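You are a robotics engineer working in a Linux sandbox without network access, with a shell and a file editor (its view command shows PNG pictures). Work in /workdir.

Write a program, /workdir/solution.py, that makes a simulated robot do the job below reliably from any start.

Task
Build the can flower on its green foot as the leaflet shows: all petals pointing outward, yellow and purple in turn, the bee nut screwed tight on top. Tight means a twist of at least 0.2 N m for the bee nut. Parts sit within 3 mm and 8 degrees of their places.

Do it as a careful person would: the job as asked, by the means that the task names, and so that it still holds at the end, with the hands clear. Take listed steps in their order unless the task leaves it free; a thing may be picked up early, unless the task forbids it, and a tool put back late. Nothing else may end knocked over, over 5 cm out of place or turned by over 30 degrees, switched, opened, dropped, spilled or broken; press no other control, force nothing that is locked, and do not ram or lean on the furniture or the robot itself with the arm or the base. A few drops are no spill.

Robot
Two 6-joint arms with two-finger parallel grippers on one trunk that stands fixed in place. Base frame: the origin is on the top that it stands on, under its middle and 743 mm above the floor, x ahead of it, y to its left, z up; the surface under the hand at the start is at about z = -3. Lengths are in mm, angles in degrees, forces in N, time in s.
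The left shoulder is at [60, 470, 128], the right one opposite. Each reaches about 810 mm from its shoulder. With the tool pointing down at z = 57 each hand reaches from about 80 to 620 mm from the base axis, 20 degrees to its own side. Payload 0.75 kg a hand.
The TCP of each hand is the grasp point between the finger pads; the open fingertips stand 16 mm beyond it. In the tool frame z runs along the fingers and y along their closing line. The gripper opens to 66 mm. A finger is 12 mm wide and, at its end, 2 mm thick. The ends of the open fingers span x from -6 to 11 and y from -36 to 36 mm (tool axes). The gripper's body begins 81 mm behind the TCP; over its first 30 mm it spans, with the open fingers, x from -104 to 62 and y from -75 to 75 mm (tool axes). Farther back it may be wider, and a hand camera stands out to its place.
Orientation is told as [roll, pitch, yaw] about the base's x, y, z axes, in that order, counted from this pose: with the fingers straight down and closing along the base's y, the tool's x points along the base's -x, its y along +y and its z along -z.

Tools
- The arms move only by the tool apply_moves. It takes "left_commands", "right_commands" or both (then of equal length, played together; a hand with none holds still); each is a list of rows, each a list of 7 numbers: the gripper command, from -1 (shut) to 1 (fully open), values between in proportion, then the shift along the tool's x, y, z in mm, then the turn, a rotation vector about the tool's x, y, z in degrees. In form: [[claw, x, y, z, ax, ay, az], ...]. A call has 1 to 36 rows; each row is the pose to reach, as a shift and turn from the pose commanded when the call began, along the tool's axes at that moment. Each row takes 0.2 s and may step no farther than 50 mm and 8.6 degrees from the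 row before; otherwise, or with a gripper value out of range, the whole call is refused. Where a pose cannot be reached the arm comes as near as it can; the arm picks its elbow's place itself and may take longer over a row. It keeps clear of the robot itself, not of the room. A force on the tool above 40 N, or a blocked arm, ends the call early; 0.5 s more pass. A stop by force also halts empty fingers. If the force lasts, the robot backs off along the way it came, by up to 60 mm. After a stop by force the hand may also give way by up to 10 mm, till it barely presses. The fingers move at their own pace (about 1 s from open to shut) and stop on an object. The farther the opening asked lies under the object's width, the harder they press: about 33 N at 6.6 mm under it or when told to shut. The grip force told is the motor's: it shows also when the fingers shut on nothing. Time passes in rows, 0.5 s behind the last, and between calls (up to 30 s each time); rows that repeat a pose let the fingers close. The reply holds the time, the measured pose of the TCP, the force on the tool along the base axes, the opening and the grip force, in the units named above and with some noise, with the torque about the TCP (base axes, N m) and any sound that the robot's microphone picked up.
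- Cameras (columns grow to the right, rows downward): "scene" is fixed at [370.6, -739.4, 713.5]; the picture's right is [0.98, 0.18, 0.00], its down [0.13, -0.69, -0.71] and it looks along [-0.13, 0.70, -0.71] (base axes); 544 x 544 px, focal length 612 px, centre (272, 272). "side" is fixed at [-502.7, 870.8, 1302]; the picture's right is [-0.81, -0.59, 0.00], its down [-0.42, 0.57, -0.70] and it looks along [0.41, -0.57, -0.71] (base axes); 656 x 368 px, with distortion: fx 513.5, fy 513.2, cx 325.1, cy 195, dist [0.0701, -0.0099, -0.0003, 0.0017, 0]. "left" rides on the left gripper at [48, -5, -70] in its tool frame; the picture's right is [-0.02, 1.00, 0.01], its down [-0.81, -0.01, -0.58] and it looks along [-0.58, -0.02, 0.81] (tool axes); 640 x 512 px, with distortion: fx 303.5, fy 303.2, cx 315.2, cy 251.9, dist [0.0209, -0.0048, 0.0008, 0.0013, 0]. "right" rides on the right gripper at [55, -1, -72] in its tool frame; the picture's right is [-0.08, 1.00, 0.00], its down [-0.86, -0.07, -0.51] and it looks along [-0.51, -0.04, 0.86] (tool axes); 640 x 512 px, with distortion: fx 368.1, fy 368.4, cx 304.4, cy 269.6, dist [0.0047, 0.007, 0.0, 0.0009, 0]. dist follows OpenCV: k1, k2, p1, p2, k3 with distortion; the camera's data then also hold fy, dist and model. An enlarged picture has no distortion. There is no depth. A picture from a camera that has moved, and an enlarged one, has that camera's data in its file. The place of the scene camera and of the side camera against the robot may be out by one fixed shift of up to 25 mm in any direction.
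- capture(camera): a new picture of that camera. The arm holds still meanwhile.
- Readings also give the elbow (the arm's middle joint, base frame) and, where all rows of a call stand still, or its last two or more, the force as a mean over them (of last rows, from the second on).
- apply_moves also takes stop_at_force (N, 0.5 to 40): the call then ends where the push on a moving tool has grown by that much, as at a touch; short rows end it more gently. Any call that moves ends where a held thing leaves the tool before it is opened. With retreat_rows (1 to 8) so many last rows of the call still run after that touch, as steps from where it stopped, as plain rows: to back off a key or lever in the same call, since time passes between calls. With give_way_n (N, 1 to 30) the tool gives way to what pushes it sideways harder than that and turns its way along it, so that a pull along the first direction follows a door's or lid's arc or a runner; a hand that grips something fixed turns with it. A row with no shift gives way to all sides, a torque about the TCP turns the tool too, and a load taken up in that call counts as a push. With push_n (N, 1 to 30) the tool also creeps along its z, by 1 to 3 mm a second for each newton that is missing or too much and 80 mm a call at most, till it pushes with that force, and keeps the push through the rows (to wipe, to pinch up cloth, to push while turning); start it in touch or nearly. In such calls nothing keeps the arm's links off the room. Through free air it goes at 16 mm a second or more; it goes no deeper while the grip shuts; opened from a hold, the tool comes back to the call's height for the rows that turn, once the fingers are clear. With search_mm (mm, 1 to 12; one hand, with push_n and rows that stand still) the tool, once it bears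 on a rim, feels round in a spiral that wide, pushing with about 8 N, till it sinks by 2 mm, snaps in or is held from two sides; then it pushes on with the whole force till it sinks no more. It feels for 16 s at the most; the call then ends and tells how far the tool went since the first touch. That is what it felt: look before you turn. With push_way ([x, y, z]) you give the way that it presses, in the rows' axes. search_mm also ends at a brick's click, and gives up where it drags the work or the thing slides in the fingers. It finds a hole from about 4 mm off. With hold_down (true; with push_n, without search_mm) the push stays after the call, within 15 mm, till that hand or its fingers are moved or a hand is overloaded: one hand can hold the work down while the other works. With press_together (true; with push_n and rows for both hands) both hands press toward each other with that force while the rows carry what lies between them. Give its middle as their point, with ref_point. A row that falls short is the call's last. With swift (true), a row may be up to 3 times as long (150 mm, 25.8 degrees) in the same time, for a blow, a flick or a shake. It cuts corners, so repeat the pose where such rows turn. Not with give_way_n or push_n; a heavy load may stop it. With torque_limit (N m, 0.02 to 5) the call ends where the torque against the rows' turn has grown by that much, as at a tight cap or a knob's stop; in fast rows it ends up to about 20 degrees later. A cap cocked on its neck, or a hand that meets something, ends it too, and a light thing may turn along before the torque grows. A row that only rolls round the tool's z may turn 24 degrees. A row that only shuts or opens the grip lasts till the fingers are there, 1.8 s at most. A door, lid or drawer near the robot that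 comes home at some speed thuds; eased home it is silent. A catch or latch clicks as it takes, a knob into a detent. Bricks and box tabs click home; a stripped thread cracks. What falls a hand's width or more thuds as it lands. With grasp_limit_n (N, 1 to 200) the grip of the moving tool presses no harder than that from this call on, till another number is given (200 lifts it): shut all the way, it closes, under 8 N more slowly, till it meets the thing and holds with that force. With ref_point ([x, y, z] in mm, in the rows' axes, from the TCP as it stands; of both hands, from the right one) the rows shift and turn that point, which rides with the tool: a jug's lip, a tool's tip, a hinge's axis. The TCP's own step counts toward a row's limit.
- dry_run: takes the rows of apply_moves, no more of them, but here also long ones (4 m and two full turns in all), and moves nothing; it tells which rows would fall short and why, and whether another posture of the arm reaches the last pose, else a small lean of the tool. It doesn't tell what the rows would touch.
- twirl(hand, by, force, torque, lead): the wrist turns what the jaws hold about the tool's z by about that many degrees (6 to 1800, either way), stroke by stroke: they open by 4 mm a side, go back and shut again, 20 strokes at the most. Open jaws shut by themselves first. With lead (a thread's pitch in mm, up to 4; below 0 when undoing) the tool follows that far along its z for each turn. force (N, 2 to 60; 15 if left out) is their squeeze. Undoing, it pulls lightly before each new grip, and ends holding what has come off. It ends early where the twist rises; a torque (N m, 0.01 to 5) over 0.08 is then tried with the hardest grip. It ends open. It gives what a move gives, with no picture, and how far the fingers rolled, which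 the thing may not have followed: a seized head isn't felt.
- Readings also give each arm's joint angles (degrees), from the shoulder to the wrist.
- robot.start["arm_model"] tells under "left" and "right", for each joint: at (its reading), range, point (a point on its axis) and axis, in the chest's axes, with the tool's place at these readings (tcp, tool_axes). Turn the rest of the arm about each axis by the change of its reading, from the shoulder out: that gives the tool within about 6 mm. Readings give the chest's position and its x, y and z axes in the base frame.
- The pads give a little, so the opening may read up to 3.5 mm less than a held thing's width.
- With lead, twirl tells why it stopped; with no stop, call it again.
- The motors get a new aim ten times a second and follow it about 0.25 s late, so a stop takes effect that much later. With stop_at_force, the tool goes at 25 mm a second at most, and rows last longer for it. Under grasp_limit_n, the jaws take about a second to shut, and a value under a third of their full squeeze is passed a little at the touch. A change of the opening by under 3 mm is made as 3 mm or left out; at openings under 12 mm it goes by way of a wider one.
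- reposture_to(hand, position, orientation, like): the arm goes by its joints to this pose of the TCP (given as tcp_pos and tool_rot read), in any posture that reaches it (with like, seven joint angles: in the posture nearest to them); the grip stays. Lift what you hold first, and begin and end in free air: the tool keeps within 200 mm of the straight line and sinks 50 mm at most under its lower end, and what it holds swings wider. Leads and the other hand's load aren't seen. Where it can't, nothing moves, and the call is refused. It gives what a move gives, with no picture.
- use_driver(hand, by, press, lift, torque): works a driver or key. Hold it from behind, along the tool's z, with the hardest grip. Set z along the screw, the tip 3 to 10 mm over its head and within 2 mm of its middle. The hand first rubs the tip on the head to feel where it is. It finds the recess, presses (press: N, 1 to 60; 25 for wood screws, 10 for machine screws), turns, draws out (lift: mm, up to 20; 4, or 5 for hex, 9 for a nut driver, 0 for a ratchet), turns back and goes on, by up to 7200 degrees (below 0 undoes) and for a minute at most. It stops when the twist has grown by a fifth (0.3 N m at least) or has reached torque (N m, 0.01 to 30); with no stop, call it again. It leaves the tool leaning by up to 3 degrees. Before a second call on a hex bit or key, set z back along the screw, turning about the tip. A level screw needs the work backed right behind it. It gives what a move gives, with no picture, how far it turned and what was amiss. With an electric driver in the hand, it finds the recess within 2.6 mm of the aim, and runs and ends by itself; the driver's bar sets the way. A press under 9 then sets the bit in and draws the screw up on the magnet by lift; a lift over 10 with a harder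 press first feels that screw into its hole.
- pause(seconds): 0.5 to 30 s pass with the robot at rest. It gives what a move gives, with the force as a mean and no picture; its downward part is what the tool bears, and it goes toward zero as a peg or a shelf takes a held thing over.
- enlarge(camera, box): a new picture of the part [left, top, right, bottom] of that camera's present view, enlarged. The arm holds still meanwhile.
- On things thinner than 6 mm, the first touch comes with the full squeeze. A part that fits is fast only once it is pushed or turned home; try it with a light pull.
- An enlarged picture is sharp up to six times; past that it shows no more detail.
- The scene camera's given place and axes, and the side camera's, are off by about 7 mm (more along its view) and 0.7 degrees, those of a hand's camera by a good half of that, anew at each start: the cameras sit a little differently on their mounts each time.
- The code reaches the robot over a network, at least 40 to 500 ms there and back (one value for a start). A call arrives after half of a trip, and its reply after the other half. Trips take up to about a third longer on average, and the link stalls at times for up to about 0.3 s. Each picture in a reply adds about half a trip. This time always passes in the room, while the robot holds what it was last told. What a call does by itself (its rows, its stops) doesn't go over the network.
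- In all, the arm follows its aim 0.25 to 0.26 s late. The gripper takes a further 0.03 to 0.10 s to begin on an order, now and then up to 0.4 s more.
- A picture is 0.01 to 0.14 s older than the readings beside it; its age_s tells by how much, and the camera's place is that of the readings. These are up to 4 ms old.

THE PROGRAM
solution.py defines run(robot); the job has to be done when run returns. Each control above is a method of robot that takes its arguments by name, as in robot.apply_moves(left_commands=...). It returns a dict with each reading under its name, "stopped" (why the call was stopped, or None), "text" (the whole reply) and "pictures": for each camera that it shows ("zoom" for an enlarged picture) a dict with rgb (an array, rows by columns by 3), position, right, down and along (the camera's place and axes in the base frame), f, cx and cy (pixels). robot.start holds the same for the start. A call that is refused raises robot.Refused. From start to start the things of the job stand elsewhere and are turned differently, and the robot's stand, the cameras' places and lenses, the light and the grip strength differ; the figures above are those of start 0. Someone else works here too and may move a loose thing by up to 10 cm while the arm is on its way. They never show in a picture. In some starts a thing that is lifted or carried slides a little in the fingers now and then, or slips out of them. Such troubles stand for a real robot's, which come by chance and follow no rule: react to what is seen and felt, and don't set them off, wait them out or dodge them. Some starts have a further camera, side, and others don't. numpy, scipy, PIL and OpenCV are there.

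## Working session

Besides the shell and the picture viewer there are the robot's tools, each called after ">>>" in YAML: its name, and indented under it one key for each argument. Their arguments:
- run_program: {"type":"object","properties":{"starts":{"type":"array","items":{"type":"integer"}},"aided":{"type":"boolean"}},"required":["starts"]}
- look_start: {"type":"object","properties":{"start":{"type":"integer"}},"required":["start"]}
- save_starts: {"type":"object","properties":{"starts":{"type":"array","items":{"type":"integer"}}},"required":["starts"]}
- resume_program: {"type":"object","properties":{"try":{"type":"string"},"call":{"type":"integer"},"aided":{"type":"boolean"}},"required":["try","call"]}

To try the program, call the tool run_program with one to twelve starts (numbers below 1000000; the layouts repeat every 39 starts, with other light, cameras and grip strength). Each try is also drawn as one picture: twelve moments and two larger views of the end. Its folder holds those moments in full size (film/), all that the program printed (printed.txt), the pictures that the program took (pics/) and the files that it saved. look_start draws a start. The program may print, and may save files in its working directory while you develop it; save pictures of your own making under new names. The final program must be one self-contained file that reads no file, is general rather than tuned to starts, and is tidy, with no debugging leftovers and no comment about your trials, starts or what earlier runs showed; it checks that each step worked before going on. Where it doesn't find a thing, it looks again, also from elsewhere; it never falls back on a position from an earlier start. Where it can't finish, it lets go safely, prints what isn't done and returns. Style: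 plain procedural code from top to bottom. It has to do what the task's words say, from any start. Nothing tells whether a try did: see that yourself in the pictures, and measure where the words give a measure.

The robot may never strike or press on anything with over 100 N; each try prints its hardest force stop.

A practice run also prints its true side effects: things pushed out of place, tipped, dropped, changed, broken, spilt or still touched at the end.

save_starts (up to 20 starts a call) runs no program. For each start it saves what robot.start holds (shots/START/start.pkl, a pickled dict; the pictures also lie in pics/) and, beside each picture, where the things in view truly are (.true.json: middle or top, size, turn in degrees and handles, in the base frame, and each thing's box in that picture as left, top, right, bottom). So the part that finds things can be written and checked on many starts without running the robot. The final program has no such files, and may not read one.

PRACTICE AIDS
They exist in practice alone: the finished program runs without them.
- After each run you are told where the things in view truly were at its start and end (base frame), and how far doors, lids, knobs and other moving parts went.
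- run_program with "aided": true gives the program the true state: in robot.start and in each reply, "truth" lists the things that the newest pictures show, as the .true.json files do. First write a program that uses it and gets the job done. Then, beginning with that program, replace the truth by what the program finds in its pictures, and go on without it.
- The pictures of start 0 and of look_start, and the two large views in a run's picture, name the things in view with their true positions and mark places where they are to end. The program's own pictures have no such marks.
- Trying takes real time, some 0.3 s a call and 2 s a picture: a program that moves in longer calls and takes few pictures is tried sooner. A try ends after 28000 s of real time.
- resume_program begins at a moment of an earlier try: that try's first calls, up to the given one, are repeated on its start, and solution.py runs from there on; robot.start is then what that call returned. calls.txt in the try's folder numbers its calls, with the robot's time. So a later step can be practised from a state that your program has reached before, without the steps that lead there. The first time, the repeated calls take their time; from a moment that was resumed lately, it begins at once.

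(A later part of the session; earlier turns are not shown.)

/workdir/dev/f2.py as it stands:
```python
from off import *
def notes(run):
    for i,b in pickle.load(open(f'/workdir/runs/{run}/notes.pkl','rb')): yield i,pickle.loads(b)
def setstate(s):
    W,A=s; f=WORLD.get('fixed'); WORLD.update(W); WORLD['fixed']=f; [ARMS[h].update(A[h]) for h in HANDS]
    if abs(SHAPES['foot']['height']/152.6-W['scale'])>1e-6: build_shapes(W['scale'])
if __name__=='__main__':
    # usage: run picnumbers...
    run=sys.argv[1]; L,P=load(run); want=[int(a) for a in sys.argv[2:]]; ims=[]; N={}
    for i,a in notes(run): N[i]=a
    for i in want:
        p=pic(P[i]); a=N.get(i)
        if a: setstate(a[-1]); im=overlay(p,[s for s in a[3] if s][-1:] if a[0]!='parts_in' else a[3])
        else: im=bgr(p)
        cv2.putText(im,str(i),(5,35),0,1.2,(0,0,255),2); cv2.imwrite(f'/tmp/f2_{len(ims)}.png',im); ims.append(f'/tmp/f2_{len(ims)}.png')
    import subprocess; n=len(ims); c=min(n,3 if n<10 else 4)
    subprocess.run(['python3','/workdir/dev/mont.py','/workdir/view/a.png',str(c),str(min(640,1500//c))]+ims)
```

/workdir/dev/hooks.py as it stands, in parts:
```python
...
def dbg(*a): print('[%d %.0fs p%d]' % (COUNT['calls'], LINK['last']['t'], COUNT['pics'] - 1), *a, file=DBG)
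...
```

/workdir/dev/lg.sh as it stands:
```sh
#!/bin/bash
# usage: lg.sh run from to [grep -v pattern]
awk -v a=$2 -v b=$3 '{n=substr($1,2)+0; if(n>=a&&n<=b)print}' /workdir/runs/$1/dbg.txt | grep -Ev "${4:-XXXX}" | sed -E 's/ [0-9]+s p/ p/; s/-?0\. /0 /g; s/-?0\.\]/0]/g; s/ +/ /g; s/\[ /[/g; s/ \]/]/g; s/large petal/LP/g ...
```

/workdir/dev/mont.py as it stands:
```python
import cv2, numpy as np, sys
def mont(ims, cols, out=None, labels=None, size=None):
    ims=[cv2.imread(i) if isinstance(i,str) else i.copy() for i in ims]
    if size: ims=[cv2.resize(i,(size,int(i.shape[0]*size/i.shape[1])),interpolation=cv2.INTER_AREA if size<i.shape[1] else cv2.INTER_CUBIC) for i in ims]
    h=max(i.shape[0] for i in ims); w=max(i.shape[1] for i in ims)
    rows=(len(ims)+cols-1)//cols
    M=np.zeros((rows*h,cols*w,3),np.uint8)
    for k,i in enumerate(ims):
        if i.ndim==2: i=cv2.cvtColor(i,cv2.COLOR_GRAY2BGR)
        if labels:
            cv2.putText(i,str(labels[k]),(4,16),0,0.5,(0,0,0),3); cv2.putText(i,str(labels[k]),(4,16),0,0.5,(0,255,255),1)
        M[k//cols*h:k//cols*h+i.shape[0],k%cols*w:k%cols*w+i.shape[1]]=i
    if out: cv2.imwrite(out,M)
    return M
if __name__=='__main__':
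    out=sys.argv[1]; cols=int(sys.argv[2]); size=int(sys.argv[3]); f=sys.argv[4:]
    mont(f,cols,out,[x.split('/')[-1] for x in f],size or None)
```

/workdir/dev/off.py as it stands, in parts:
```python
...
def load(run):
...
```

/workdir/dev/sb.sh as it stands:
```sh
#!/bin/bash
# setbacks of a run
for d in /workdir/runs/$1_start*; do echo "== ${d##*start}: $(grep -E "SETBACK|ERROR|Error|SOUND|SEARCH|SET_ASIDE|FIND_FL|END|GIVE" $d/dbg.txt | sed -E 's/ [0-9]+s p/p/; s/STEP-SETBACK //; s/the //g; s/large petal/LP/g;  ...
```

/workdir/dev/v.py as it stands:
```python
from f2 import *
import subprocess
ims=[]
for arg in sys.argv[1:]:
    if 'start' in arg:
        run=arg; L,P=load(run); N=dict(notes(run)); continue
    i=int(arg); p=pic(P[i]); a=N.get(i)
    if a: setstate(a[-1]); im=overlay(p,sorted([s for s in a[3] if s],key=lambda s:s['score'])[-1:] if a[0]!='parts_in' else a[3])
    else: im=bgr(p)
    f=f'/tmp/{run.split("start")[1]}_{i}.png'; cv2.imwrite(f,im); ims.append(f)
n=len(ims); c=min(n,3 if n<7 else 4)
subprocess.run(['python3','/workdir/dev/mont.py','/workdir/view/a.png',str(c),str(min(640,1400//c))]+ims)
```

>>> run_program:
  starts: [15,30,31,33,34,35,37,22]

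```text
start 15: the program ran to its end; ended at 1625 s after 1145 calls; force stops 3, the hardest at 40 N; side effects: none; picture: runs/048_start15/film.png
truly, at the start (base frame, mm): flower foot middle [363.0, -35.0, 69.0], turned 144.0 degrees; long stem bead middle [97.0, 280.0, 7.0], turned -124.0 degrees; pair of leaves middle [470.0, -29.0, 2.0], turned -79.0 degrees; long stem bead middle [403.0, -149.0, 7.0], turned 167.0 degrees; large slotted disc middle [314.0, -163.0, 7.0], turned -74.0 degrees; spacer bead middle [159.0, 213.0, 3.0], turned 158.0 degrees; small slotted disc middle [204.0, 131.0, 7.0], turned -103.0 degrees; domed bead middle [266.0, -62.0, 2.0], turned -28.0 degrees; large petal middle [213.0, -234.0, -1.0], turned -100.0 degrees; large petal middle [415.0, -287.0, 10.0], turned -37.0 degrees; large petal middle [198.0, -84.0, -1.0], turned 88.0 degrees; large petal middle [28.0, -166.0, -1.0], turned -132.0 degrees; large petal middle [239.0, -322.0, -1.0], turned 21.0 degrees; large petal middle [370.0, -295.0, 6.0], turned -10.0 degrees; small petal middle [443.0, 350.0, 7.0], turned -6.0 degrees; small petal middle [297.0, 134.0, 7.0], turned 135.0 degrees
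truly, at the end (base frame, mm): flower foot middle [356.0, -34.0, 69.0], turned -93.0 degrees; long stem bead middle [356.0, -35.0, 56.0], turned 97.0 degrees; pair of leaves middle [356.0, -34.0, 40.0], turned -26.0 degrees; long stem bead middle [356.0, -34.0, 24.0], turned -46.0 degrees; large slotted disc middle [356.0, -35.0, 77.0], turned -150.0 degrees; spacer bead middle [356.0, -35.0, 94.0], turned -6.0 degrees; small slotted disc middle [356.0, -35.0, 111.0], turned -57.0 degrees; domed bead middle [356.0, -35.0, 127.0], turned 92.0 degrees; large petal middle [407.0, -5.0, 80.0], turned 30.0 degrees; large petal middle [305.0, -65.0, 80.0], turned -150.0 degrees; large petal middle [356.0, -94.0, 80.0], turned -90.0 degrees; large petal middle [408.0, -64.0, 80.0], turned -30.0 degrees; large petal middle [305.0, -6.0, 80.0], turned 151.0 degrees; large petal middle [356.0, 24.0, 80.0], turned 90.0 degrees; small petal middle [380.0, -73.0, 112.0], turned -57.0 degrees; small petal middle [311.0, -37.0, 112.0], turned -177.0 degrees
The flower is built; the wrist read 0.45 N m at the nut.
{'calls': 1145, 'pics': 397} 2271 163

start 30: the program ran to its end; ended at 1411 s after 1195 calls; force stops 1, the hardest at 40 N; side effects: none; picture: runs/048_start30/film.png
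truly, at the start (base frame, mm): flower foot middle [308.0, -5.0, 69.0], turned -85.0 degrees; long stem bead middle [457.0, 59.0, 8.0], turned -37.0 degrees; pair of leaves middle [461.0, -131.0, 3.0], turned -140.0 degrees; long stem bead middle [371.0, -88.0, 8.0], turned 154.0 degrees; large slotted disc middle [339.0, -174.0, 8.0], turned -115.0 degrees; spacer bead middle [175.0, -40.0, 4.0], turned -155.0 degrees; small slotted disc middle [189.0, 66.0, 8.0], turned 21.0 degrees; domed bead middle [383.0, -7.0, 3.0], turned 164.0 degrees; large petal middle [99.0, -120.0, 0.0], turned -170.0 degrees; large petal middle [279.0, -321.0, 0.0], turned -34.0 degrees; large petal middle [56.0, -237.0, 0.0], turned -168.0 degrees; large petal middle [240.0, -140.0, 0.0], turned 85.0 degrees; large petal middle [378.0, -332.0, 0.0], turned 70.0 degrees; large petal middle [556.0, -383.0, 0.0], turned -79.0 degrees; small petal middle [281.0, 288.0, 8.0], turned -38.0 degrees; small petal middle [188.0, 181.0, 8.0], turned -136.0 degrees
truly, at the end (base frame, mm): flower foot middle [306.0, -4.0, 69.0], turned -154.0 degrees; long stem bead middle [306.0, -5.0, 56.0], turned -123.0 degrees; pair of leaves middle [306.0, -5.0, 40.0], turned 111.0 degrees; long stem bead middle [306.0, -4.0, 25.0], turned 137.0 degrees; large slotted disc middle [306.0, -5.0, 77.0], turned -130.0 degrees; spacer bead middle [306.0, -4.0, 93.0], turned 83.0 degrees; small slotted disc middle [307.0, -4.0, 110.0], turned 36.0 degrees; domed bead middle [307.0, -5.0, 126.0], turned -61.0 degrees; large petal middle [326.0, -59.0, 79.0], turned -70.0 degrees; large petal middle [286.0, 49.0, 79.0], turned 110.0 degrees; large petal middle [249.0, 6.0, 79.0], turned 170.0 degrees; large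 petal middle [363.0, -15.0, 79.0], turned -10.0 degrees; large petal middle [343.0, 39.0, 79.0], turned 50.0 degrees; large petal middle [269.0, -49.0, 79.0], turned -131.0 degrees; small petal middle [271.0, -30.0, 111.0], turned -144.0 degrees; small petal middle [302.0, 39.0, 111.0], turned 96.0 degrees
The flower is built; the wrist read 0.4 N m at the nut.
{'calls': 1195, 'pics': 485} 2138 158

start 31: the program ran to its end; ended at 1571 s after 1048 calls; force stops 0; side effects: none; picture: runs/048_start31/film.png
truly, at the start (base frame, mm): flower foot middle [342.0, 34.0, 72.0], turned 97.0 degrees; long stem bead middle [130.0, 18.0, 10.0], turned -23.0 degrees; pair of leaves middle [452.0, 17.0, 6.0], turned -85.0 degrees; long stem bead middle [232.0, 50.0, 10.0], turned 149.0 degrees; large slotted disc middle [343.0, -154.0, 10.0], turned 87.0 degrees; spacer bead middle [320.0, -43.0, 7.0], turned 141.0 degrees; small slotted disc middle [132.0, 113.0, 10.0], turned -180.0 degrees; domed bead middle [128.0, -42.0, 6.0], turned 109.0 degrees; large petal middle [253.0, -32.0, 2.0], turned 68.0 degrees; large petal middle [452.0, -108.0, 2.0], turned 100.0 degrees; large petal middle [335.0, -315.0, 19.0], turned -80.0 degrees; large petal middle [437.0, -313.0, 2.0], turned -160.0 degrees; large petal middle [123.0, -194.0, 2.0], turned 171.0 degrees; large petal middle [571.0, -262.0, 2.0], turned 50.0 degrees; small petal middle [244.0, 106.0, 10.0], turned 153.0 degrees; small petal middle [406.0, 158.0, 10.0], turned -60.0 degrees
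truly, at the end (base frame, mm): flower foot middle [342.0, 34.0, 72.0], turned 97.0 degrees; long stem bead middle [342.0, 34.0, 59.0], turned -21.0 degrees; pair of leaves middle [342.0, 34.0, 43.0], turned -166.0 degrees; long stem bead middle [343.0, 34.0, 27.0], turned 93.0 degrees; large slotted disc middle [342.0, 33.0, 79.0], turned -147.0 degrees; spacer bead middle [342.0, 33.0, 96.0], turned 158.0 degrees; small slotted disc middle [343.0, 34.0, 113.0], turned 2.0 degrees; domed bead middle [343.0, 33.0, 129.0], turned 114.0 degrees; large petal middle [391.0, 65.0, 82.0], turned 32.0 degrees; large petal middle [394.0, 7.0, 82.0], turned -27.0 degrees; large petal middle [345.0, -25.0, 82.0], turned -89.0 degrees; large petal middle [339.0, 91.0, 82.0], turned 94.0 degrees; large petal middle [291.0, 61.0, 82.0], turned 149.0 degrees; large petal middle [294.0, 1.0, 82.0], turned -145.0 degrees; small petal middle [319.0, 71.0, 114.0], turned 124.0 degrees; small petal middle [298.0, 32.0, 114.0], turned -179.0 degrees
Not done: bee, tightening the nut.
{'calls': 1048, 'pics': 429} 1768 153

start 33: the program ran to its end; ended at 1238 s after 1055 calls; force stops 1, the hardest at 48 N; side effects: none; picture: runs/048_start33/film.png
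truly, at the start (base frame, mm): flower foot middle [304.0, -20.0, 68.0], turned -90.0 degrees; long stem bead middle [470.0, -23.0, 7.0], turned -23.0 degrees; pair of leaves middle [410.0, -29.0, 2.0], turned 113.0 degrees; long stem bead middle [391.0, 72.0, 7.0], turned -120.0 degrees; large slotted disc middle [136.0, 242.0, 7.0], turned 92.0 degrees; spacer bead middle [215.0, 83.0, 3.0], turned 173.0 degrees; small slotted disc middle [373.0, -172.0, 7.0], turned 40.0 degrees; domed bead middle [424.0, 131.0, 2.0], turned 83.0 degrees; large petal middle [215.0, -181.0, -1.0], turned 79.0 degrees; large petal middle [506.0, -323.0, -1.0], turned -144.0 degrees; large petal middle [130.0, -161.0, -1.0], turned 94.0 degrees; large petal middle [324.0, -396.0, -1.0], turned -96.0 degrees; large petal middle [161.0, -64.0, -1.0], turned 100.0 degrees; large petal middle [180.0, -350.0, -1.0], turned -120.0 degrees; small petal middle [285.0, 149.0, 7.0], turned 12.0 degrees; small petal middle [137.0, 106.0, 7.0], turned -123.0 degrees
truly, at the end (base frame, mm): flower foot middle [302.0, -17.0, 68.0], turned 170.0 degrees; long stem bead middle [302.0, -17.0, 55.0], turned -140.0 degrees; pair of leaves middle [302.0, -17.0, 39.0], turned 4.0 degrees; long stem bead middle [302.0, -17.0, 24.0], turned -164.0 degrees; large slotted disc middle [302.0, -17.0, 76.0], turned 124.0 degrees; spacer bead middle [302.0, -17.0, 92.0], turned 25.0 degrees; small slotted disc middle [302.0, -17.0, 109.0], turned -147.0 degrees; domed bead middle [302.0, -17.0, 125.0], turned 8.0 degrees; large petal middle [335.0, -64.0, 79.0], turned -55.0 degrees; large petal middle [360.0, -13.0, 78.0], turned 4.0 degrees; large petal middle [327.0, 35.0, 78.0], turned 64.0 degrees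; large petal middle [269.0, 31.0, 78.0], turned 124.0 degrees; large petal middle [244.0, -21.0, 78.0], turned -176.0 degrees; large petal middle [277.0, -69.0, 79.0], turned -116.0 degrees; small petal middle [305.0, -61.0, 110.0], turned -86.0 degrees; small petal middle [299.0, 27.0, 110.0], turned 93.0 degrees
The flower is built; the wrist read 0.45 N m at the nut.
{'calls': 1055, 'pics': 356} 1808 111

start 34: the program ran to its end; ended at 1202 s after 1045 calls; force stops 1, the hardest at 42 N; side effects: none; picture: runs/048_start34/film.png
truly, at the start (base frame, mm): flower foot middle [245.0, -44.0, 72.0], turned 28.0 degrees; long stem bead middle [386.0, 313.0, 9.0], turned -170.0 degrees; pair of leaves middle [376.0, -135.0, 5.0], turned -82.0 degrees; long stem bead middle [416.0, 142.0, 9.0], turned 98.0 degrees; large slotted disc middle [453.0, -168.0, 9.0], turned -125.0 degrees; spacer bead middle [247.0, -125.0, 5.0], turned -57.0 degrees; small slotted disc middle [357.0, 90.0, 9.0], turned -107.0 degrees; domed bead middle [269.0, 111.0, 5.0], turned 147.0 degrees; large petal middle [231.0, -415.0, 1.0], turned -37.0 degrees; large petal middle [89.0, -171.0, 1.0], turned -142.0 degrees; large petal middle [456.0, -319.0, 1.0], turned 4.0 degrees; large petal middle [423.0, -2.0, 1.0], turned -172.0 degrees; large petal middle [116.0, -87.0, 1.0], turned -31.0 degrees; large petal middle [581.0, -337.0, 1.0], turned 58.0 degrees; small petal middle [192.0, 90.0, 9.0], turned 3.0 degrees; small petal middle [340.0, -8.0, 9.0], turned -88.0 degrees
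truly, at the end (base frame, mm): flower foot middle [246.0, -45.0, 72.0], turned -27.0 degrees; long stem bead middle [245.0, -45.0, 59.0], turned 180.0 degrees; pair of leaves middle [246.0, -46.0, 43.0], turned 154.0 degrees; long stem bead middle [246.0, -46.0, 27.0], turned -37.0 degrees; large slotted disc middle [245.0, -45.0, 81.0], turned 154.0 degrees; spacer bead middle [245.0, -45.0, 98.0], turned 53.0 degrees; small slotted disc middle [245.0, -45.0, 115.0], turned 5.0 degrees; domed bead middle [246.0, -45.0, 132.0], turned 119.0 degrees; large petal middle [296.0, -12.0, 84.0], turned 34.0 degrees; large petal middle [299.0, -72.0, 84.0], turned -26.0 degrees; large petal middle [250.0, -105.0, 84.0], turned -86.0 degrees; large petal middle [242.0, 14.0, 84.0], turned 94.0 degrees; large petal middle [192.0, -18.0, 84.0], turned 153.0 degrees; large petal middle [196.0, -79.0, 84.0], turned -146.0 degrees; small petal middle [226.0, -87.0, 116.0], turned -115.0 degrees; small petal middle [291.0, -42.0, 116.0], turned 5.0 degrees
The flower is built; the wrist read 0.44 N m at the nut.
{'calls': 1045, 'pics': 361} 1705 114

start 35: the program ran to its end; ended at 1378 s after 956 calls; force stops 0; side effects: none; picture: runs/048_start35/film.png
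truly, at the start (base frame, mm): flower foot middle [337.0, 33.0, 65.0], turned -68.0 degrees; long stem bead middle [347.0, 189.0, 1.0], turned -160.0 degrees; pair of leaves middle [509.0, 26.0, -3.0], turned 90.0 degrees; long stem bead middle [181.0, -67.0, 1.0], turned 75.0 degrees; large slotted disc middle [442.0, 145.0, 1.0], turned -105.0 degrees; spacer bead middle [522.0, 181.0, -3.0], turned 51.0 degrees; small slotted disc middle [393.0, -107.0, 1.0], turned -91.0 degrees; domed bead middle [231.0, 76.0, -3.0], turned 116.0 degrees; large petal middle [274.0, -145.0, -7.0], turned 66.0 degrees; large petal middle [487.0, -129.0, -7.0], turned -82.0 degrees; large petal middle [170.0, -159.0, -7.0], turned 56.0 degrees; large petal middle [437.0, -289.0, 10.0], turned -86.0 degrees; large petal middle [155.0, 70.0, -7.0], turned 142.0 degrees; large petal middle [479.0, -286.0, 10.0], turned -86.0 degrees; small petal middle [264.0, 185.0, 1.0], turned -10.0 degrees; small petal middle [365.0, 355.0, 1.0], turned -159.0 degrees
truly, at the end (base frame, mm): flower foot middle [348.0, 38.0, 65.0], turned -89.0 degrees; long stem bead middle [348.0, 38.0, 19.0], turned 117.0 degrees; pair of leaves middle [348.0, 37.0, 36.0], turned -22.0 degrees; long stem bead middle [348.0, 38.0, 52.0], turned 36.0 degrees; large slotted disc middle [348.0, 38.0, 74.0], turned -146.0 degrees; spacer bead middle [348.0, 38.0, 91.0], turned 23.0 degrees; small slotted disc middle [348.0, 38.0, 109.0], turned -57.0 degrees; domed bead middle [348.0, 38.0, 125.0], turned 143.0 degrees; large petal middle [294.0, 64.0, 77.0], turned 154.0 degrees; large petal middle [343.0, 98.0, 77.0], turned 95.0 degrees; large petal middle [353.0, -23.0, 77.0], turned -86.0 degrees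; large petal middle [298.0, 3.0, 77.0], turned -145.0 degrees; large petal middle [398.0, 72.0, 77.0], turned 35.0 degrees; large petal middle [403.0, 12.0, 77.0], turned -25.0 degrees; small petal middle [394.0, 40.0, 110.0], turned 1.0 degrees; small petal middle [327.0, -3.0, 110.0], turned -117.0 degrees
The flower is built; the wrist read 0.51 N m at the nut.
{'calls': 956, 'pics': 335} 2050 100

start 37: the program ran to its end; ended at 1203 s after 936 calls; force stops 1, the hardest at 40 N; side effects: none; picture: runs/048_start37/film.png
truly, at the start (base frame, mm): flower foot middle [294.0, -9.0, 69.0], turned -111.0 degrees; long stem bead middle [449.0, -27.0, 6.0], turned 25.0 degrees; pair of leaves middle [250.0, 131.0, 1.0], turned 96.0 degrees; long stem bead middle [131.0, -7.0, 6.0], turned 141.0 degrees; large slotted disc middle [365.0, -139.0, 6.0], turned -178.0 degrees; spacer bead middle [299.0, 364.0, 2.0], turned 156.0 degrees; small slotted disc middle [139.0, 175.0, 6.0], turned -7.0 degrees; domed bead middle [393.0, -9.0, 1.0], turned -84.0 degrees; large petal middle [164.0, -137.0, -2.0], turned 126.0 degrees; large petal middle [591.0, -282.0, -2.0], turned -148.0 degrees; large petal middle [314.0, -255.0, 15.0], turned -83.0 degrees; large petal middle [446.0, -295.0, -2.0], turned -97.0 degrees; large petal middle [355.0, -250.0, 15.0], turned -83.0 degrees; large petal middle [285.0, -146.0, -2.0], turned 39.0 degrees; small petal middle [169.0, 81.0, 6.0], turned -109.0 degrees; small petal middle [422.0, 338.0, 6.0], turned 169.0 degrees
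truly, at the end (base frame, mm): flower foot middle [306.0, -13.0, 69.0], turned 151.0 degrees; long stem bead middle [306.0, -13.0, 23.0], turned -28.0 degrees; pair of leaves middle [306.0, -13.0, 40.0], turned -98.0 degrees; long stem bead middle [306.0, -12.0, 56.0], turned 63.0 degrees; large slotted disc middle [306.0, -12.0, 77.0], turned 79.0 degrees; spacer bead middle [306.0, -13.0, 94.0], turned 100.0 degrees; small slotted disc middle [306.0, -13.0, 112.0], turned -70.0 degrees; domed bead middle [306.0, -13.0, 128.0], turned -125.0 degrees; large petal middle [351.0, -51.0, 80.0], turned -41.0 degrees; large petal middle [295.0, -71.0, 80.0], turned -101.0 degrees; large petal middle [250.0, -32.0, 80.0], turned -161.0 degrees; large petal middle [260.0, 26.0, 80.0], turned 139.0 degrees; large petal middle [317.0, 47.0, 80.0], turned 80.0 degrees; large petal middle [362.0, 8.0, 80.0], turned 19.0 degrees; small petal middle [290.0, 30.0, 112.0], turned 109.0 degrees; small petal middle [335.0, 22.0, 112.0], turned 51.0 degrees
The flower is built; the wrist read 0.47 N m at the nut.
{'calls': 936, 'pics': 340} 1692 102

start 22: the program ran to its end; ended at 1288 s after 992 calls; force stops 0; side effects: none; picture: runs/048_start22/film.png
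truly, at the start (base frame, mm): flower foot middle [348.0, 81.0, 72.0], turned 180.0 degrees; long stem bead middle [177.0, 193.0, 9.0], turned 70.0 degrees; pair of leaves middle [431.0, 27.0, 4.0], turned -102.0 degrees; long stem bead middle [222.0, 236.0, 9.0], turned -11.0 degrees; large slotted disc middle [403.0, 206.0, 9.0], turned -129.0 degrees; spacer bead middle [320.0, 349.0, 5.0], turned -154.0 degrees; small slotted disc middle [350.0, -85.0, 9.0], turned -140.0 degrees; domed bead middle [454.0, -87.0, 4.0], turned -46.0 degrees; large petal middle [249.0, 11.0, 0.0], turned 81.0 degrees; large petal middle [340.0, -288.0, 12.0], turned -52.0 degrees; large petal middle [141.0, 26.0, 0.0], turned 90.0 degrees; large petal middle [139.0, -241.0, 0.0], turned -149.0 degrees; large petal middle [228.0, -287.0, 8.0], turned -164.0 degrees; large petal middle [133.0, -118.0, 0.0], turned -153.0 degrees; small petal middle [80.0, 167.0, 9.0], turned -32.0 degrees; small petal middle [529.0, 355.0, 9.0], turned -8.0 degrees
truly, at the end (base frame, mm): flower foot middle [348.0, 79.0, 72.0], turned 151.0 degrees; long stem bead middle [348.0, 79.0, 59.0], turned 26.0 degrees; pair of leaves middle [348.0, 79.0, 43.0], turned 151.0 degrees; long stem bead middle [348.0, 79.0, 26.0], turned 13.0 degrees; large slotted disc middle [348.0, 79.0, 80.0], turned 154.0 degrees; spacer bead middle [348.0, 79.0, 98.0], turned -168.0 degrees; small slotted disc middle [348.0, 79.0, 115.0], turned -119.0 degrees; domed bead middle [348.0, 79.0, 131.0], turned -42.0 degrees; large petal middle [402.0, 53.0, 83.0], turned -26.0 degrees; large petal middle [398.0, 112.0, 83.0], turned 34.0 degrees; large petal middle [298.0, 46.0, 83.0], turned -146.0 degrees; large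 petal middle [351.0, 19.0, 83.0], turned -87.0 degrees; large petal middle [344.0, 139.0, 83.0], turned 94.0 degrees; large petal middle [294.0, 106.0, 83.0], turned 153.0 degrees; small petal middle [325.0, 118.0, 116.0], turned 121.0 degrees; small petal middle [371.0, 119.0, 116.0], turned 61.0 degrees
The flower is built; the wrist read 0.45 N m at the nut.
{'calls': 992, 'pics': 348} 1772 116
```

```bash
cd /workdir && dev/sb.sh 048; grep TIGHTGOAL runs/048_*/dbg.txt | cut -c6-80 | head
```

```text
== 15: [248p181] SET_ASIDE right [267p186] leaves has slid in fingers [330p201] large disc did not go in [341p204] large disc did not go in [439p228] LP cannot be handed over there [451p232] LP cannot be handed over there [462p236] LP cannot be handed over there [473p240] LP cannot be handed over there [481p241] SET_ASIDE left [580p267] arm does not settle [755p316] SP did not go in [1050p382] stopped in row 2 (right hand): force on tool passed its lim [1074p384] stopped in row 2 (right hand): force on tool passed its lim [1101p386] stopped in row 2 (right hand): force on tool passed its lim [1145p396] END [] 0 [0.45] 
== 22: [205p162] bead did not go in [243p169] SET_ASIDE left [262p172] SET_ASIDE left [406p204] LP cannot be handed over there [411p205] LP cannot be handed over there [416p206] LP cannot be handed over there [477p221] LP has missed its slot [976p340] flower has been moved [992p347] END [] 0 [0.45] 
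== 30: [357p286] SET_ASIDE left [379p289] SET_ASIDE right [466p306] arm does not settle [485p309] large disc did not go in [594p333] LP did not go in [789p389] SP did not go in [798p392] SP did not go in [808p395] SP did not go in [820p398] SP did not go in [828p399] SET_ASIDE left [843p403] SP has slid in fingers [984p441] SP did not go in [986p442] flower has been moved [1039p458] dome did not go in [1153p474] stopped in row 2 (right hand): force on tool passed its lim [1195p484] END [] 0 [0.4] 
== 31: [211p175] bead did not go in [247p182] SET_ASIDE left [266p185] SET_ASIDE right [396p212] stopped in row 11 (right hand): held thing left tool; comman [398p212] LP has slipped [406p218] SEARCH ('LP', 'purple') [433p225] flower has been moved [437p227] LP has slid in fingers [708p299] SP is not where it was [716p305] SEARCH ('SP', 'teal') [849p341] SP has slid in fingers [935p363] stopped in row 5 (left hand): held thing left tool; commande [937p363] bee has slipped [967p387] SEARCH ('bee', 'brass') [997p392] stopped in row 6 (left hand): held thing left tool; commande [999p392] bee has slipped [1043p427] SEARCH ('bee', 'brass') [1043p427] no way to get a bee [1046p428] no way to get a bee [1046p428] no way to get a bee [1048p428] END ['bee'] 1 [0.0] 
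== 33: [238p173] leaves did not go in [281p182] bead did not go in [530p245] spacer did not go in [580p261] small disc did not go in [860p327] nut has not caught [860p327] no way to get a bee [867p328] SET_ASIDE left [1006p344] stopped in row 2 (right hand): force on tool passed its lim [1039p348] flower has been moved [1055p355] END [] 0 [0.45] 
== 34: [242p178] SET_ASIDE right [261p181] SET_ASIDE left [288p186] leaves did not go in [615p268] small disc did not go in [731p295] SP did not go in [825p319] SP did not go in [991p350] stopped in row 2 (right hand): force on tool passed its limi [1045p360] END [] 0 [0.44] 
== 35: [268p176] SET_ASIDE left [459p221] LP has slid in fingers [630p270] SP did not go in [940p327] flower has been moved [956p334] END [] 0 [0.51] 
== 37: [235p174] SET_ASIDE left [888p328] way is out of reach [920p332] flower has been moved [936p339] END [] 0 [0.47] 
```

```bash
cd /workdir; dev/lg.sh 048_start31 920 1048 'settle' | cut -c1-150 | head -50; ls runs/048_start31/film | tail -3
```

```text
[920 p361] dip push 5.6 [-0.5 0.3 0.9]
[921 p361] dip push 3.4 [-0.6 -0.5 0.4]
[923 p361] MOVE bee brass loose [209. -40 -4.] tilt 0 0.0 l az 0 lean -0 steps 1 
[926 p362] look_at bee T [None, 0.83/1.00, 0.77/1.00, 0.56/1.00] [-1.4 -4. 1.4] [0.3 0 0]
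[930 p362] dip 3.9 [-0.4 -1.6 1.9]
[931 p362] dip 1.9 [-0.5 -1.9 -0.9]
[934 p363] in_hand T [0.66/0.60, 0.71/0.66, 0.75/0.58] gap 23.0 [0.2 0.2 -0.4] [0.3 -0.7 0]
[934 p363] MOVE bee brass held [208. -44. -3.] tilt 0 0.0 l az -0 lean 1 steps 1 
[935 p363] STOPPED apply_moves stopped in row 5 (left hand): the held thing left the tool; the commanded pose is now the measured one
[935 p363] STEP-SETBACK stopped in row 5 (left hand): the held thing left the tool; the commanded pose is now the measured one
[937 p363] NOTE_SLIP left the bee has slipped out of the fingers calls 2
[937 p363] STEP-SETBACK the bee has slipped out of the fingers
[949 p372] parts_in [269. -26. 4.] 22 [(bee, brass, 0.66)] 0.0
[963 p383] parts_in [270 -24. 4.] 20 [(bee, brass, 0.76)] 0.0
[967 p387] SEARCH (bee, brass) None calls 30
[967 p387] MOVE bee brass loose [268. -24. -2.] tilt 0 7.7 r az 45 lean -25 steps 2 
[969 p388] look_at bee T [0.85/1.00] [1.1 0.6 -2.1] [0 0 0]
[976 p388] dip 4.3 [0.5 -0.3 -0.5]
[979 p389] in_hand T [0.73/0.70, 0.75/0.69, 0.85/0.67] gap 23.2 [-0.6 -0.4 0.2] [0.6 -1.6 -0.3]
[979 p389] MOVE bee brass held [269. -23. -5.] tilt 0 7.0 r az 45 lean -23 steps 2 
[981 p390] in_hand T [0.80/0.69, 0.84/0.69] gap 23.2 [0.3 0 -1.] [0.1 -1. 0]
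[983 p390] dip push 4.4 [-0.6 0.9 -1.5]
[984 p390] dip push 1.0 [0.1 1.1 0.9]
[986 p390] MOVE bee brass loose [210 1. -4.] tilt 0 0.0 l az -150 lean -0 steps 1 
[989 p391] look_at bee T [0.81/1.00] [-0.5 -2.7 1.4] [0.1 0 0]
[993 p391] dip 4.2 [0.7 -0.9 0.3]
[996 p392] in_hand T [0.69/0.62, 0.70/0.61, 0.78/0.57] gap 23.0 [-0.5 0.1 0.8] [0.6 -1.1 0]
[996 p392] MOVE bee brass held [210 -2. -3.] tilt 0 0.0 l az -150 lean 1 steps 1 
[997 p392] STOPPED apply_moves stopped in row 6 (left hand): the held thing left the tool; the commanded pose is now the measured one
[997 p392] STEP-SETBACK stopped in row 6 (left hand): the held thing left the tool; the commanded pose is now the measured one
[999 p392] NOTE_SLIP left the bee has slipped out of the fingers calls 2
[999 p392] STEP-SETBACK the bee has slipped out of the fingers
[1037 p421] parts_in [402. -72. 4.] 27 [(bee, brass, 0.70)] 0.2
[1043 p427] SEARCH (bee, brass) None calls 44
[1043 p427] STEP-SETBACK there is no way to get a bee to its place
[1043 p427] MOVE bee brass loose [397. -71. 3.] tilt 90 12.9 r az -90 lean 35 steps 2 
[1046 p428] look_at bee T [None, None, 0.86/0.47, 0.59/1.00] [-72.9 81. -2.] [89. -9.7 1.6]
[1046 p428] STEP-SETBACK there is no way to get a bee to its place
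[1046 p428] STEP-SETBACK there is no way to get a bee to its place
[1048 p428] END [bee] 1 [0.0]
09_1107s.png
10_1295s.png
11_1571s.png
```

```bash
cd /workdir/dev && OMP_NUM_THREADS=1 python3 v.py 048_start31 387 388 389 426 427 428
```

```text
(no output)
```

View /workdir/view/a.png

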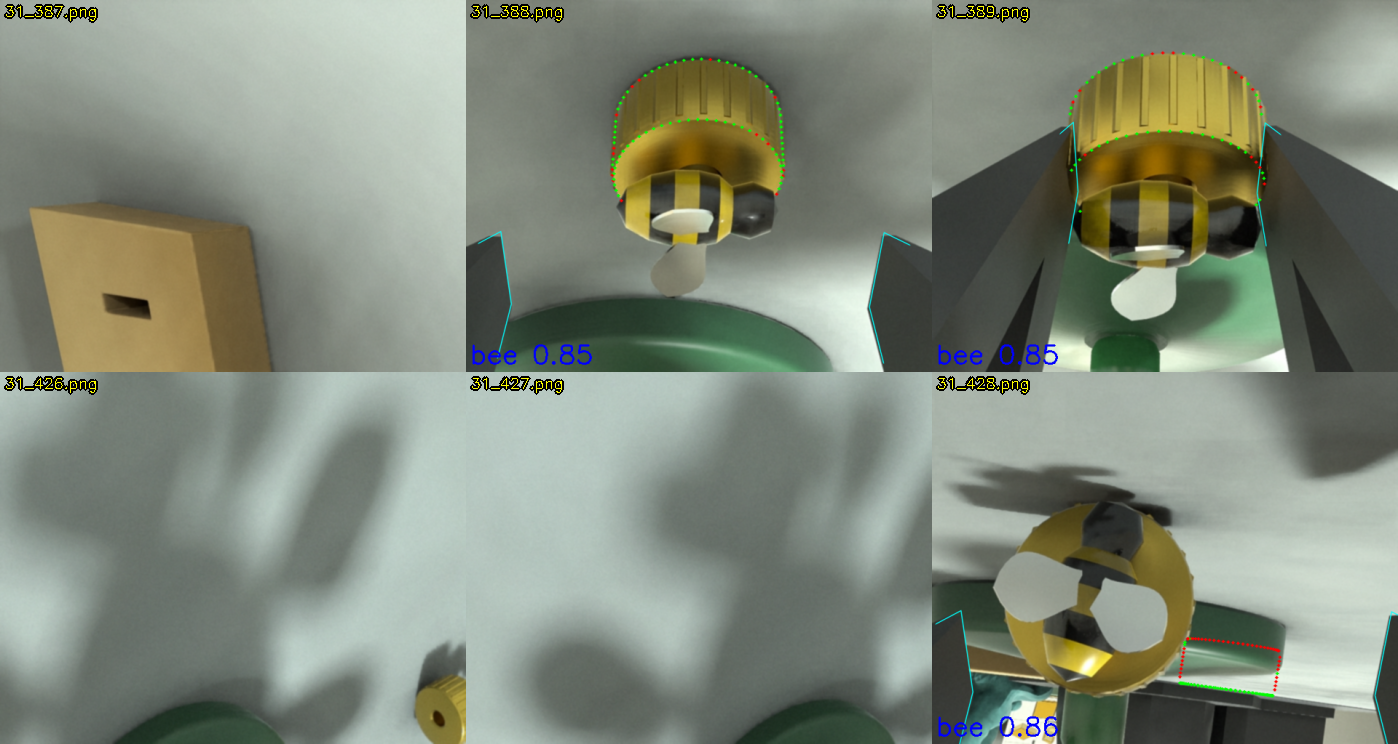

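```bash
cd /workdir && for d in runs/03[6-9]_* runs/04[178]_*; do echo -n "${d:5}: $(grep -E 'STEP-SETBACK.*(slipped|slid)' $d/dbg.txt | sed -E 's/.*the (.*) has (slipped|slid).*/\1:\2/; s/ petal/P/' | tr '\n' ' ') bee-moves $(grep -c 'MOVE bee brass held' $d/dbg.txt) | "; done; echo; cat runs/03[6-9]_*/dbg.txt runs/04[178]_*/dbg.txt | grep -E "MOVE .* held" | awk '{print $5}' | sort | uniq -c
```

```text
036_start0: largeP:slid  bee-moves 0 | 036_start1: largeP:slipped  bee-moves 2 | 036_start22: largeP:slipped  bee-moves 1 | 036_start29:  bee-moves 0 | 037_start0: largeP:slipped largeP:slid  bee-moves 2 | 037_start2: largeP:slipped largeP:slid  bee-moves 0 | 037_start29:  bee-moves 2 | 037_start3: smallP:slipped  bee-moves 1 | 037_start4:  bee-moves 5 | 037_start5:  bee-moves 2 | 037_start6: smallP:slipped  bee-moves 1 | 037_start7: smallP:slipped smallP:slid smallP:slid smallP:slipped  bee-moves 0 | 038_start10: largeP:slid small disc:slid smallP:slipped  bee-moves 1 | 038_start11: largeP:slipped largeP:slipped  bee-moves 9 | 038_start12: largeP:slid largeP:slipped  bee-moves 0 | 038_start13:  bee-moves 0 | 038_start2:  bee-moves 2 | 038_start7: smallP:slipped smallP:slipped dome:slid bee:slipped  bee-moves 1 | 038_start8:  bee-moves 1 | 038_start9: largeP:slid  bee-moves 2 | 039_start12: smallP:slid smallP:slid  bee-moves 1 | 039_start13: smallP:slipped smallP:slipped smallP:slid smallP:slid smallP:slipped  bee-moves 0 | 039_start14:  bee-moves 1 | 039_start15: smallP:slid  bee-moves 2 | 039_start16: large disc:slid  bee-moves 1 | 039_start17:  bee-moves 1 | 039_start18: largeP:slid  bee-moves 1 | 039_start19:  bee-moves 1 | 039_start20: smallP:slid  bee-moves 1 | 039_start21: largeP:slid largeP:slipped largeP:slid smallP:slipped smallP:slid  bee-moves 0 | 041_start15: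 bee:slipped  bee-moves 1 | 041_start21:  bee-moves 3 | 041_start22: dome:slid  bee-moves 1 | 041_start23:  bee-moves 0 | 041_start26:  bee-moves 4 | 041_start27: smallP:slid  bee-moves 2 | 041_start28:  bee-moves 2 | 041_start38:  bee-moves 1 | 047_start15:  bee-moves 0 | 047_start23:  bee-moves 1 | 047_start24:  bee-moves 1 | 047_start25:  bee-moves 2 | 047_start32:  bee-moves 1 | 047_start36: smallP:slid smallP:slipped  bee-moves 1 | 048_start15: leaves:slid  bee-moves 2 | 048_start22:  bee-moves 1 | 048_start30: smallP:slid  bee-moves 1 | 048_start31: largeP:slipped largeP:slid smallP:slid bee:slipped bee:slipped  bee-moves 4 | 048_start33:  bee-moves 4 | 048_start34:  bee-moves 2 | 048_start35: largeP:slid  bee-moves 2 | 048_start37:  bee-moves 1 | 
    115 bead
     78 bee
     57 dome
    492 large
     66 leaves
    443 small
     50 spacer
```

```bash
cd /workdir/dev && cat > n4.py <<'E'
from off import *
import re
for d in sorted(glob.glob('/workdir/runs/03[6-9]_*')+glob.glob('/workdir/runs/04[178]_*')):
    T=open(d+'/dbg.txt').read()
    if 'held thing left' not in T: continue
    L=pickle.load(open(d+'/log.pkl','rb'))
    for m in re.finditer(r'\[(\d+) \d+s p\d+\] STOPPED apply_moves stopped in row (\d+) \((\w+) hand\): the held',T):
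        c,row,h=int(m[1]),int(m[2]),m[3]; mv=re.findall(r'MOVE (.*?) (?:held|loose).*(az.*) steps',T[:m.start()])[-1]
        R=np.array(L[c][1][h+'_commands']); st=np.diff(np.vstack([np.zeros(3),R[:,1:4]]),axis=0)
        print(d[14:],mv,'row',row,'of',len(R),'steps',norm(st,axis=1)[max(0,row-5):row].round(),'gap',L[c-1][2].get(h+'_finger_gap') or L[c-2][2].get(h+'_finger_gap'),'F',L[c-1][2].get(h+'_gripper_force') or L[c-2][2].get(h+'_gripper_force'),'z',L[c][2][h+'_tcp_pos'][2])
E
OMP_NUM_THREADS=1 python3 n4.py
```

```text
038_start12 ('large petal yellow', 'az -163 lean 2') row 4 of 4 steps [51. 50.  0.  0.] gap 10.0 F 21.5 z 121.2
038_start7 ('small petal teal', 'az 30 lean 16') row 3 of 3 steps [16.  5.  0.] gap 9.1 F 32.4 z 40.0
038_start7 ('bee brass', 'az 60 lean -0') row 5 of 5 steps [12.  5.  5.  5.  0.] gap 24.2 F 31.9 z 40.3
039_start13 ('small petal teal', 'az -75 lean 66') row 16 of 18 steps [37. 40. 42. 45. 37.] gap 10.2 F 21.9 z 120.1
039_start13 ('small petal teal', 'az 105 lean -54') row 5 of 11 steps [21. 27. 32. 38. 43.] gap 10.1 F 21.9 z 99.5
039_start13 ('small petal teal', 'az 56 lean 7') row 21 of 21 steps [4. 4. 4. 0. 0.] gap 10.2 F 21.9 z 206.4
039_start21 ('large petal purple', 'az 0 lean -44') row 11 of 11 steps [40. 39. 38.  0.  0.] gap 9.2 F 33.4 z 48.3
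039_start21 ('small petal teal', 'az 75 lean 66') row 5 of 5 steps [41. 37. 29. 24.  0.] gap 9.8 F 32.6 z 145.9
041_start15 ('bee brass', 'az 75 lean 0') row 8 of 24 steps [23. 22. 22. 21. 21.] gap 23.5 F 24.0 z 108.2
048_start31 ('large petal purple', 'az -165 lean 16') row 11 of 13 steps [43. 42. 41. 41. 40.] gap 9.7 F 32.5 z 56.0
048_start31 ('bee brass', 'az -0 lean 1') row 5 of 22 steps [16. 15. 15. 15. 15.] gap 23.0 F 33.0 z 103.9
048_start31 ('bee brass', 'az -150 lean 1') row 6 of 18 steps [23. 23. 23. 23. 23.] gap 23.0 F 33.8 z 155.8
```

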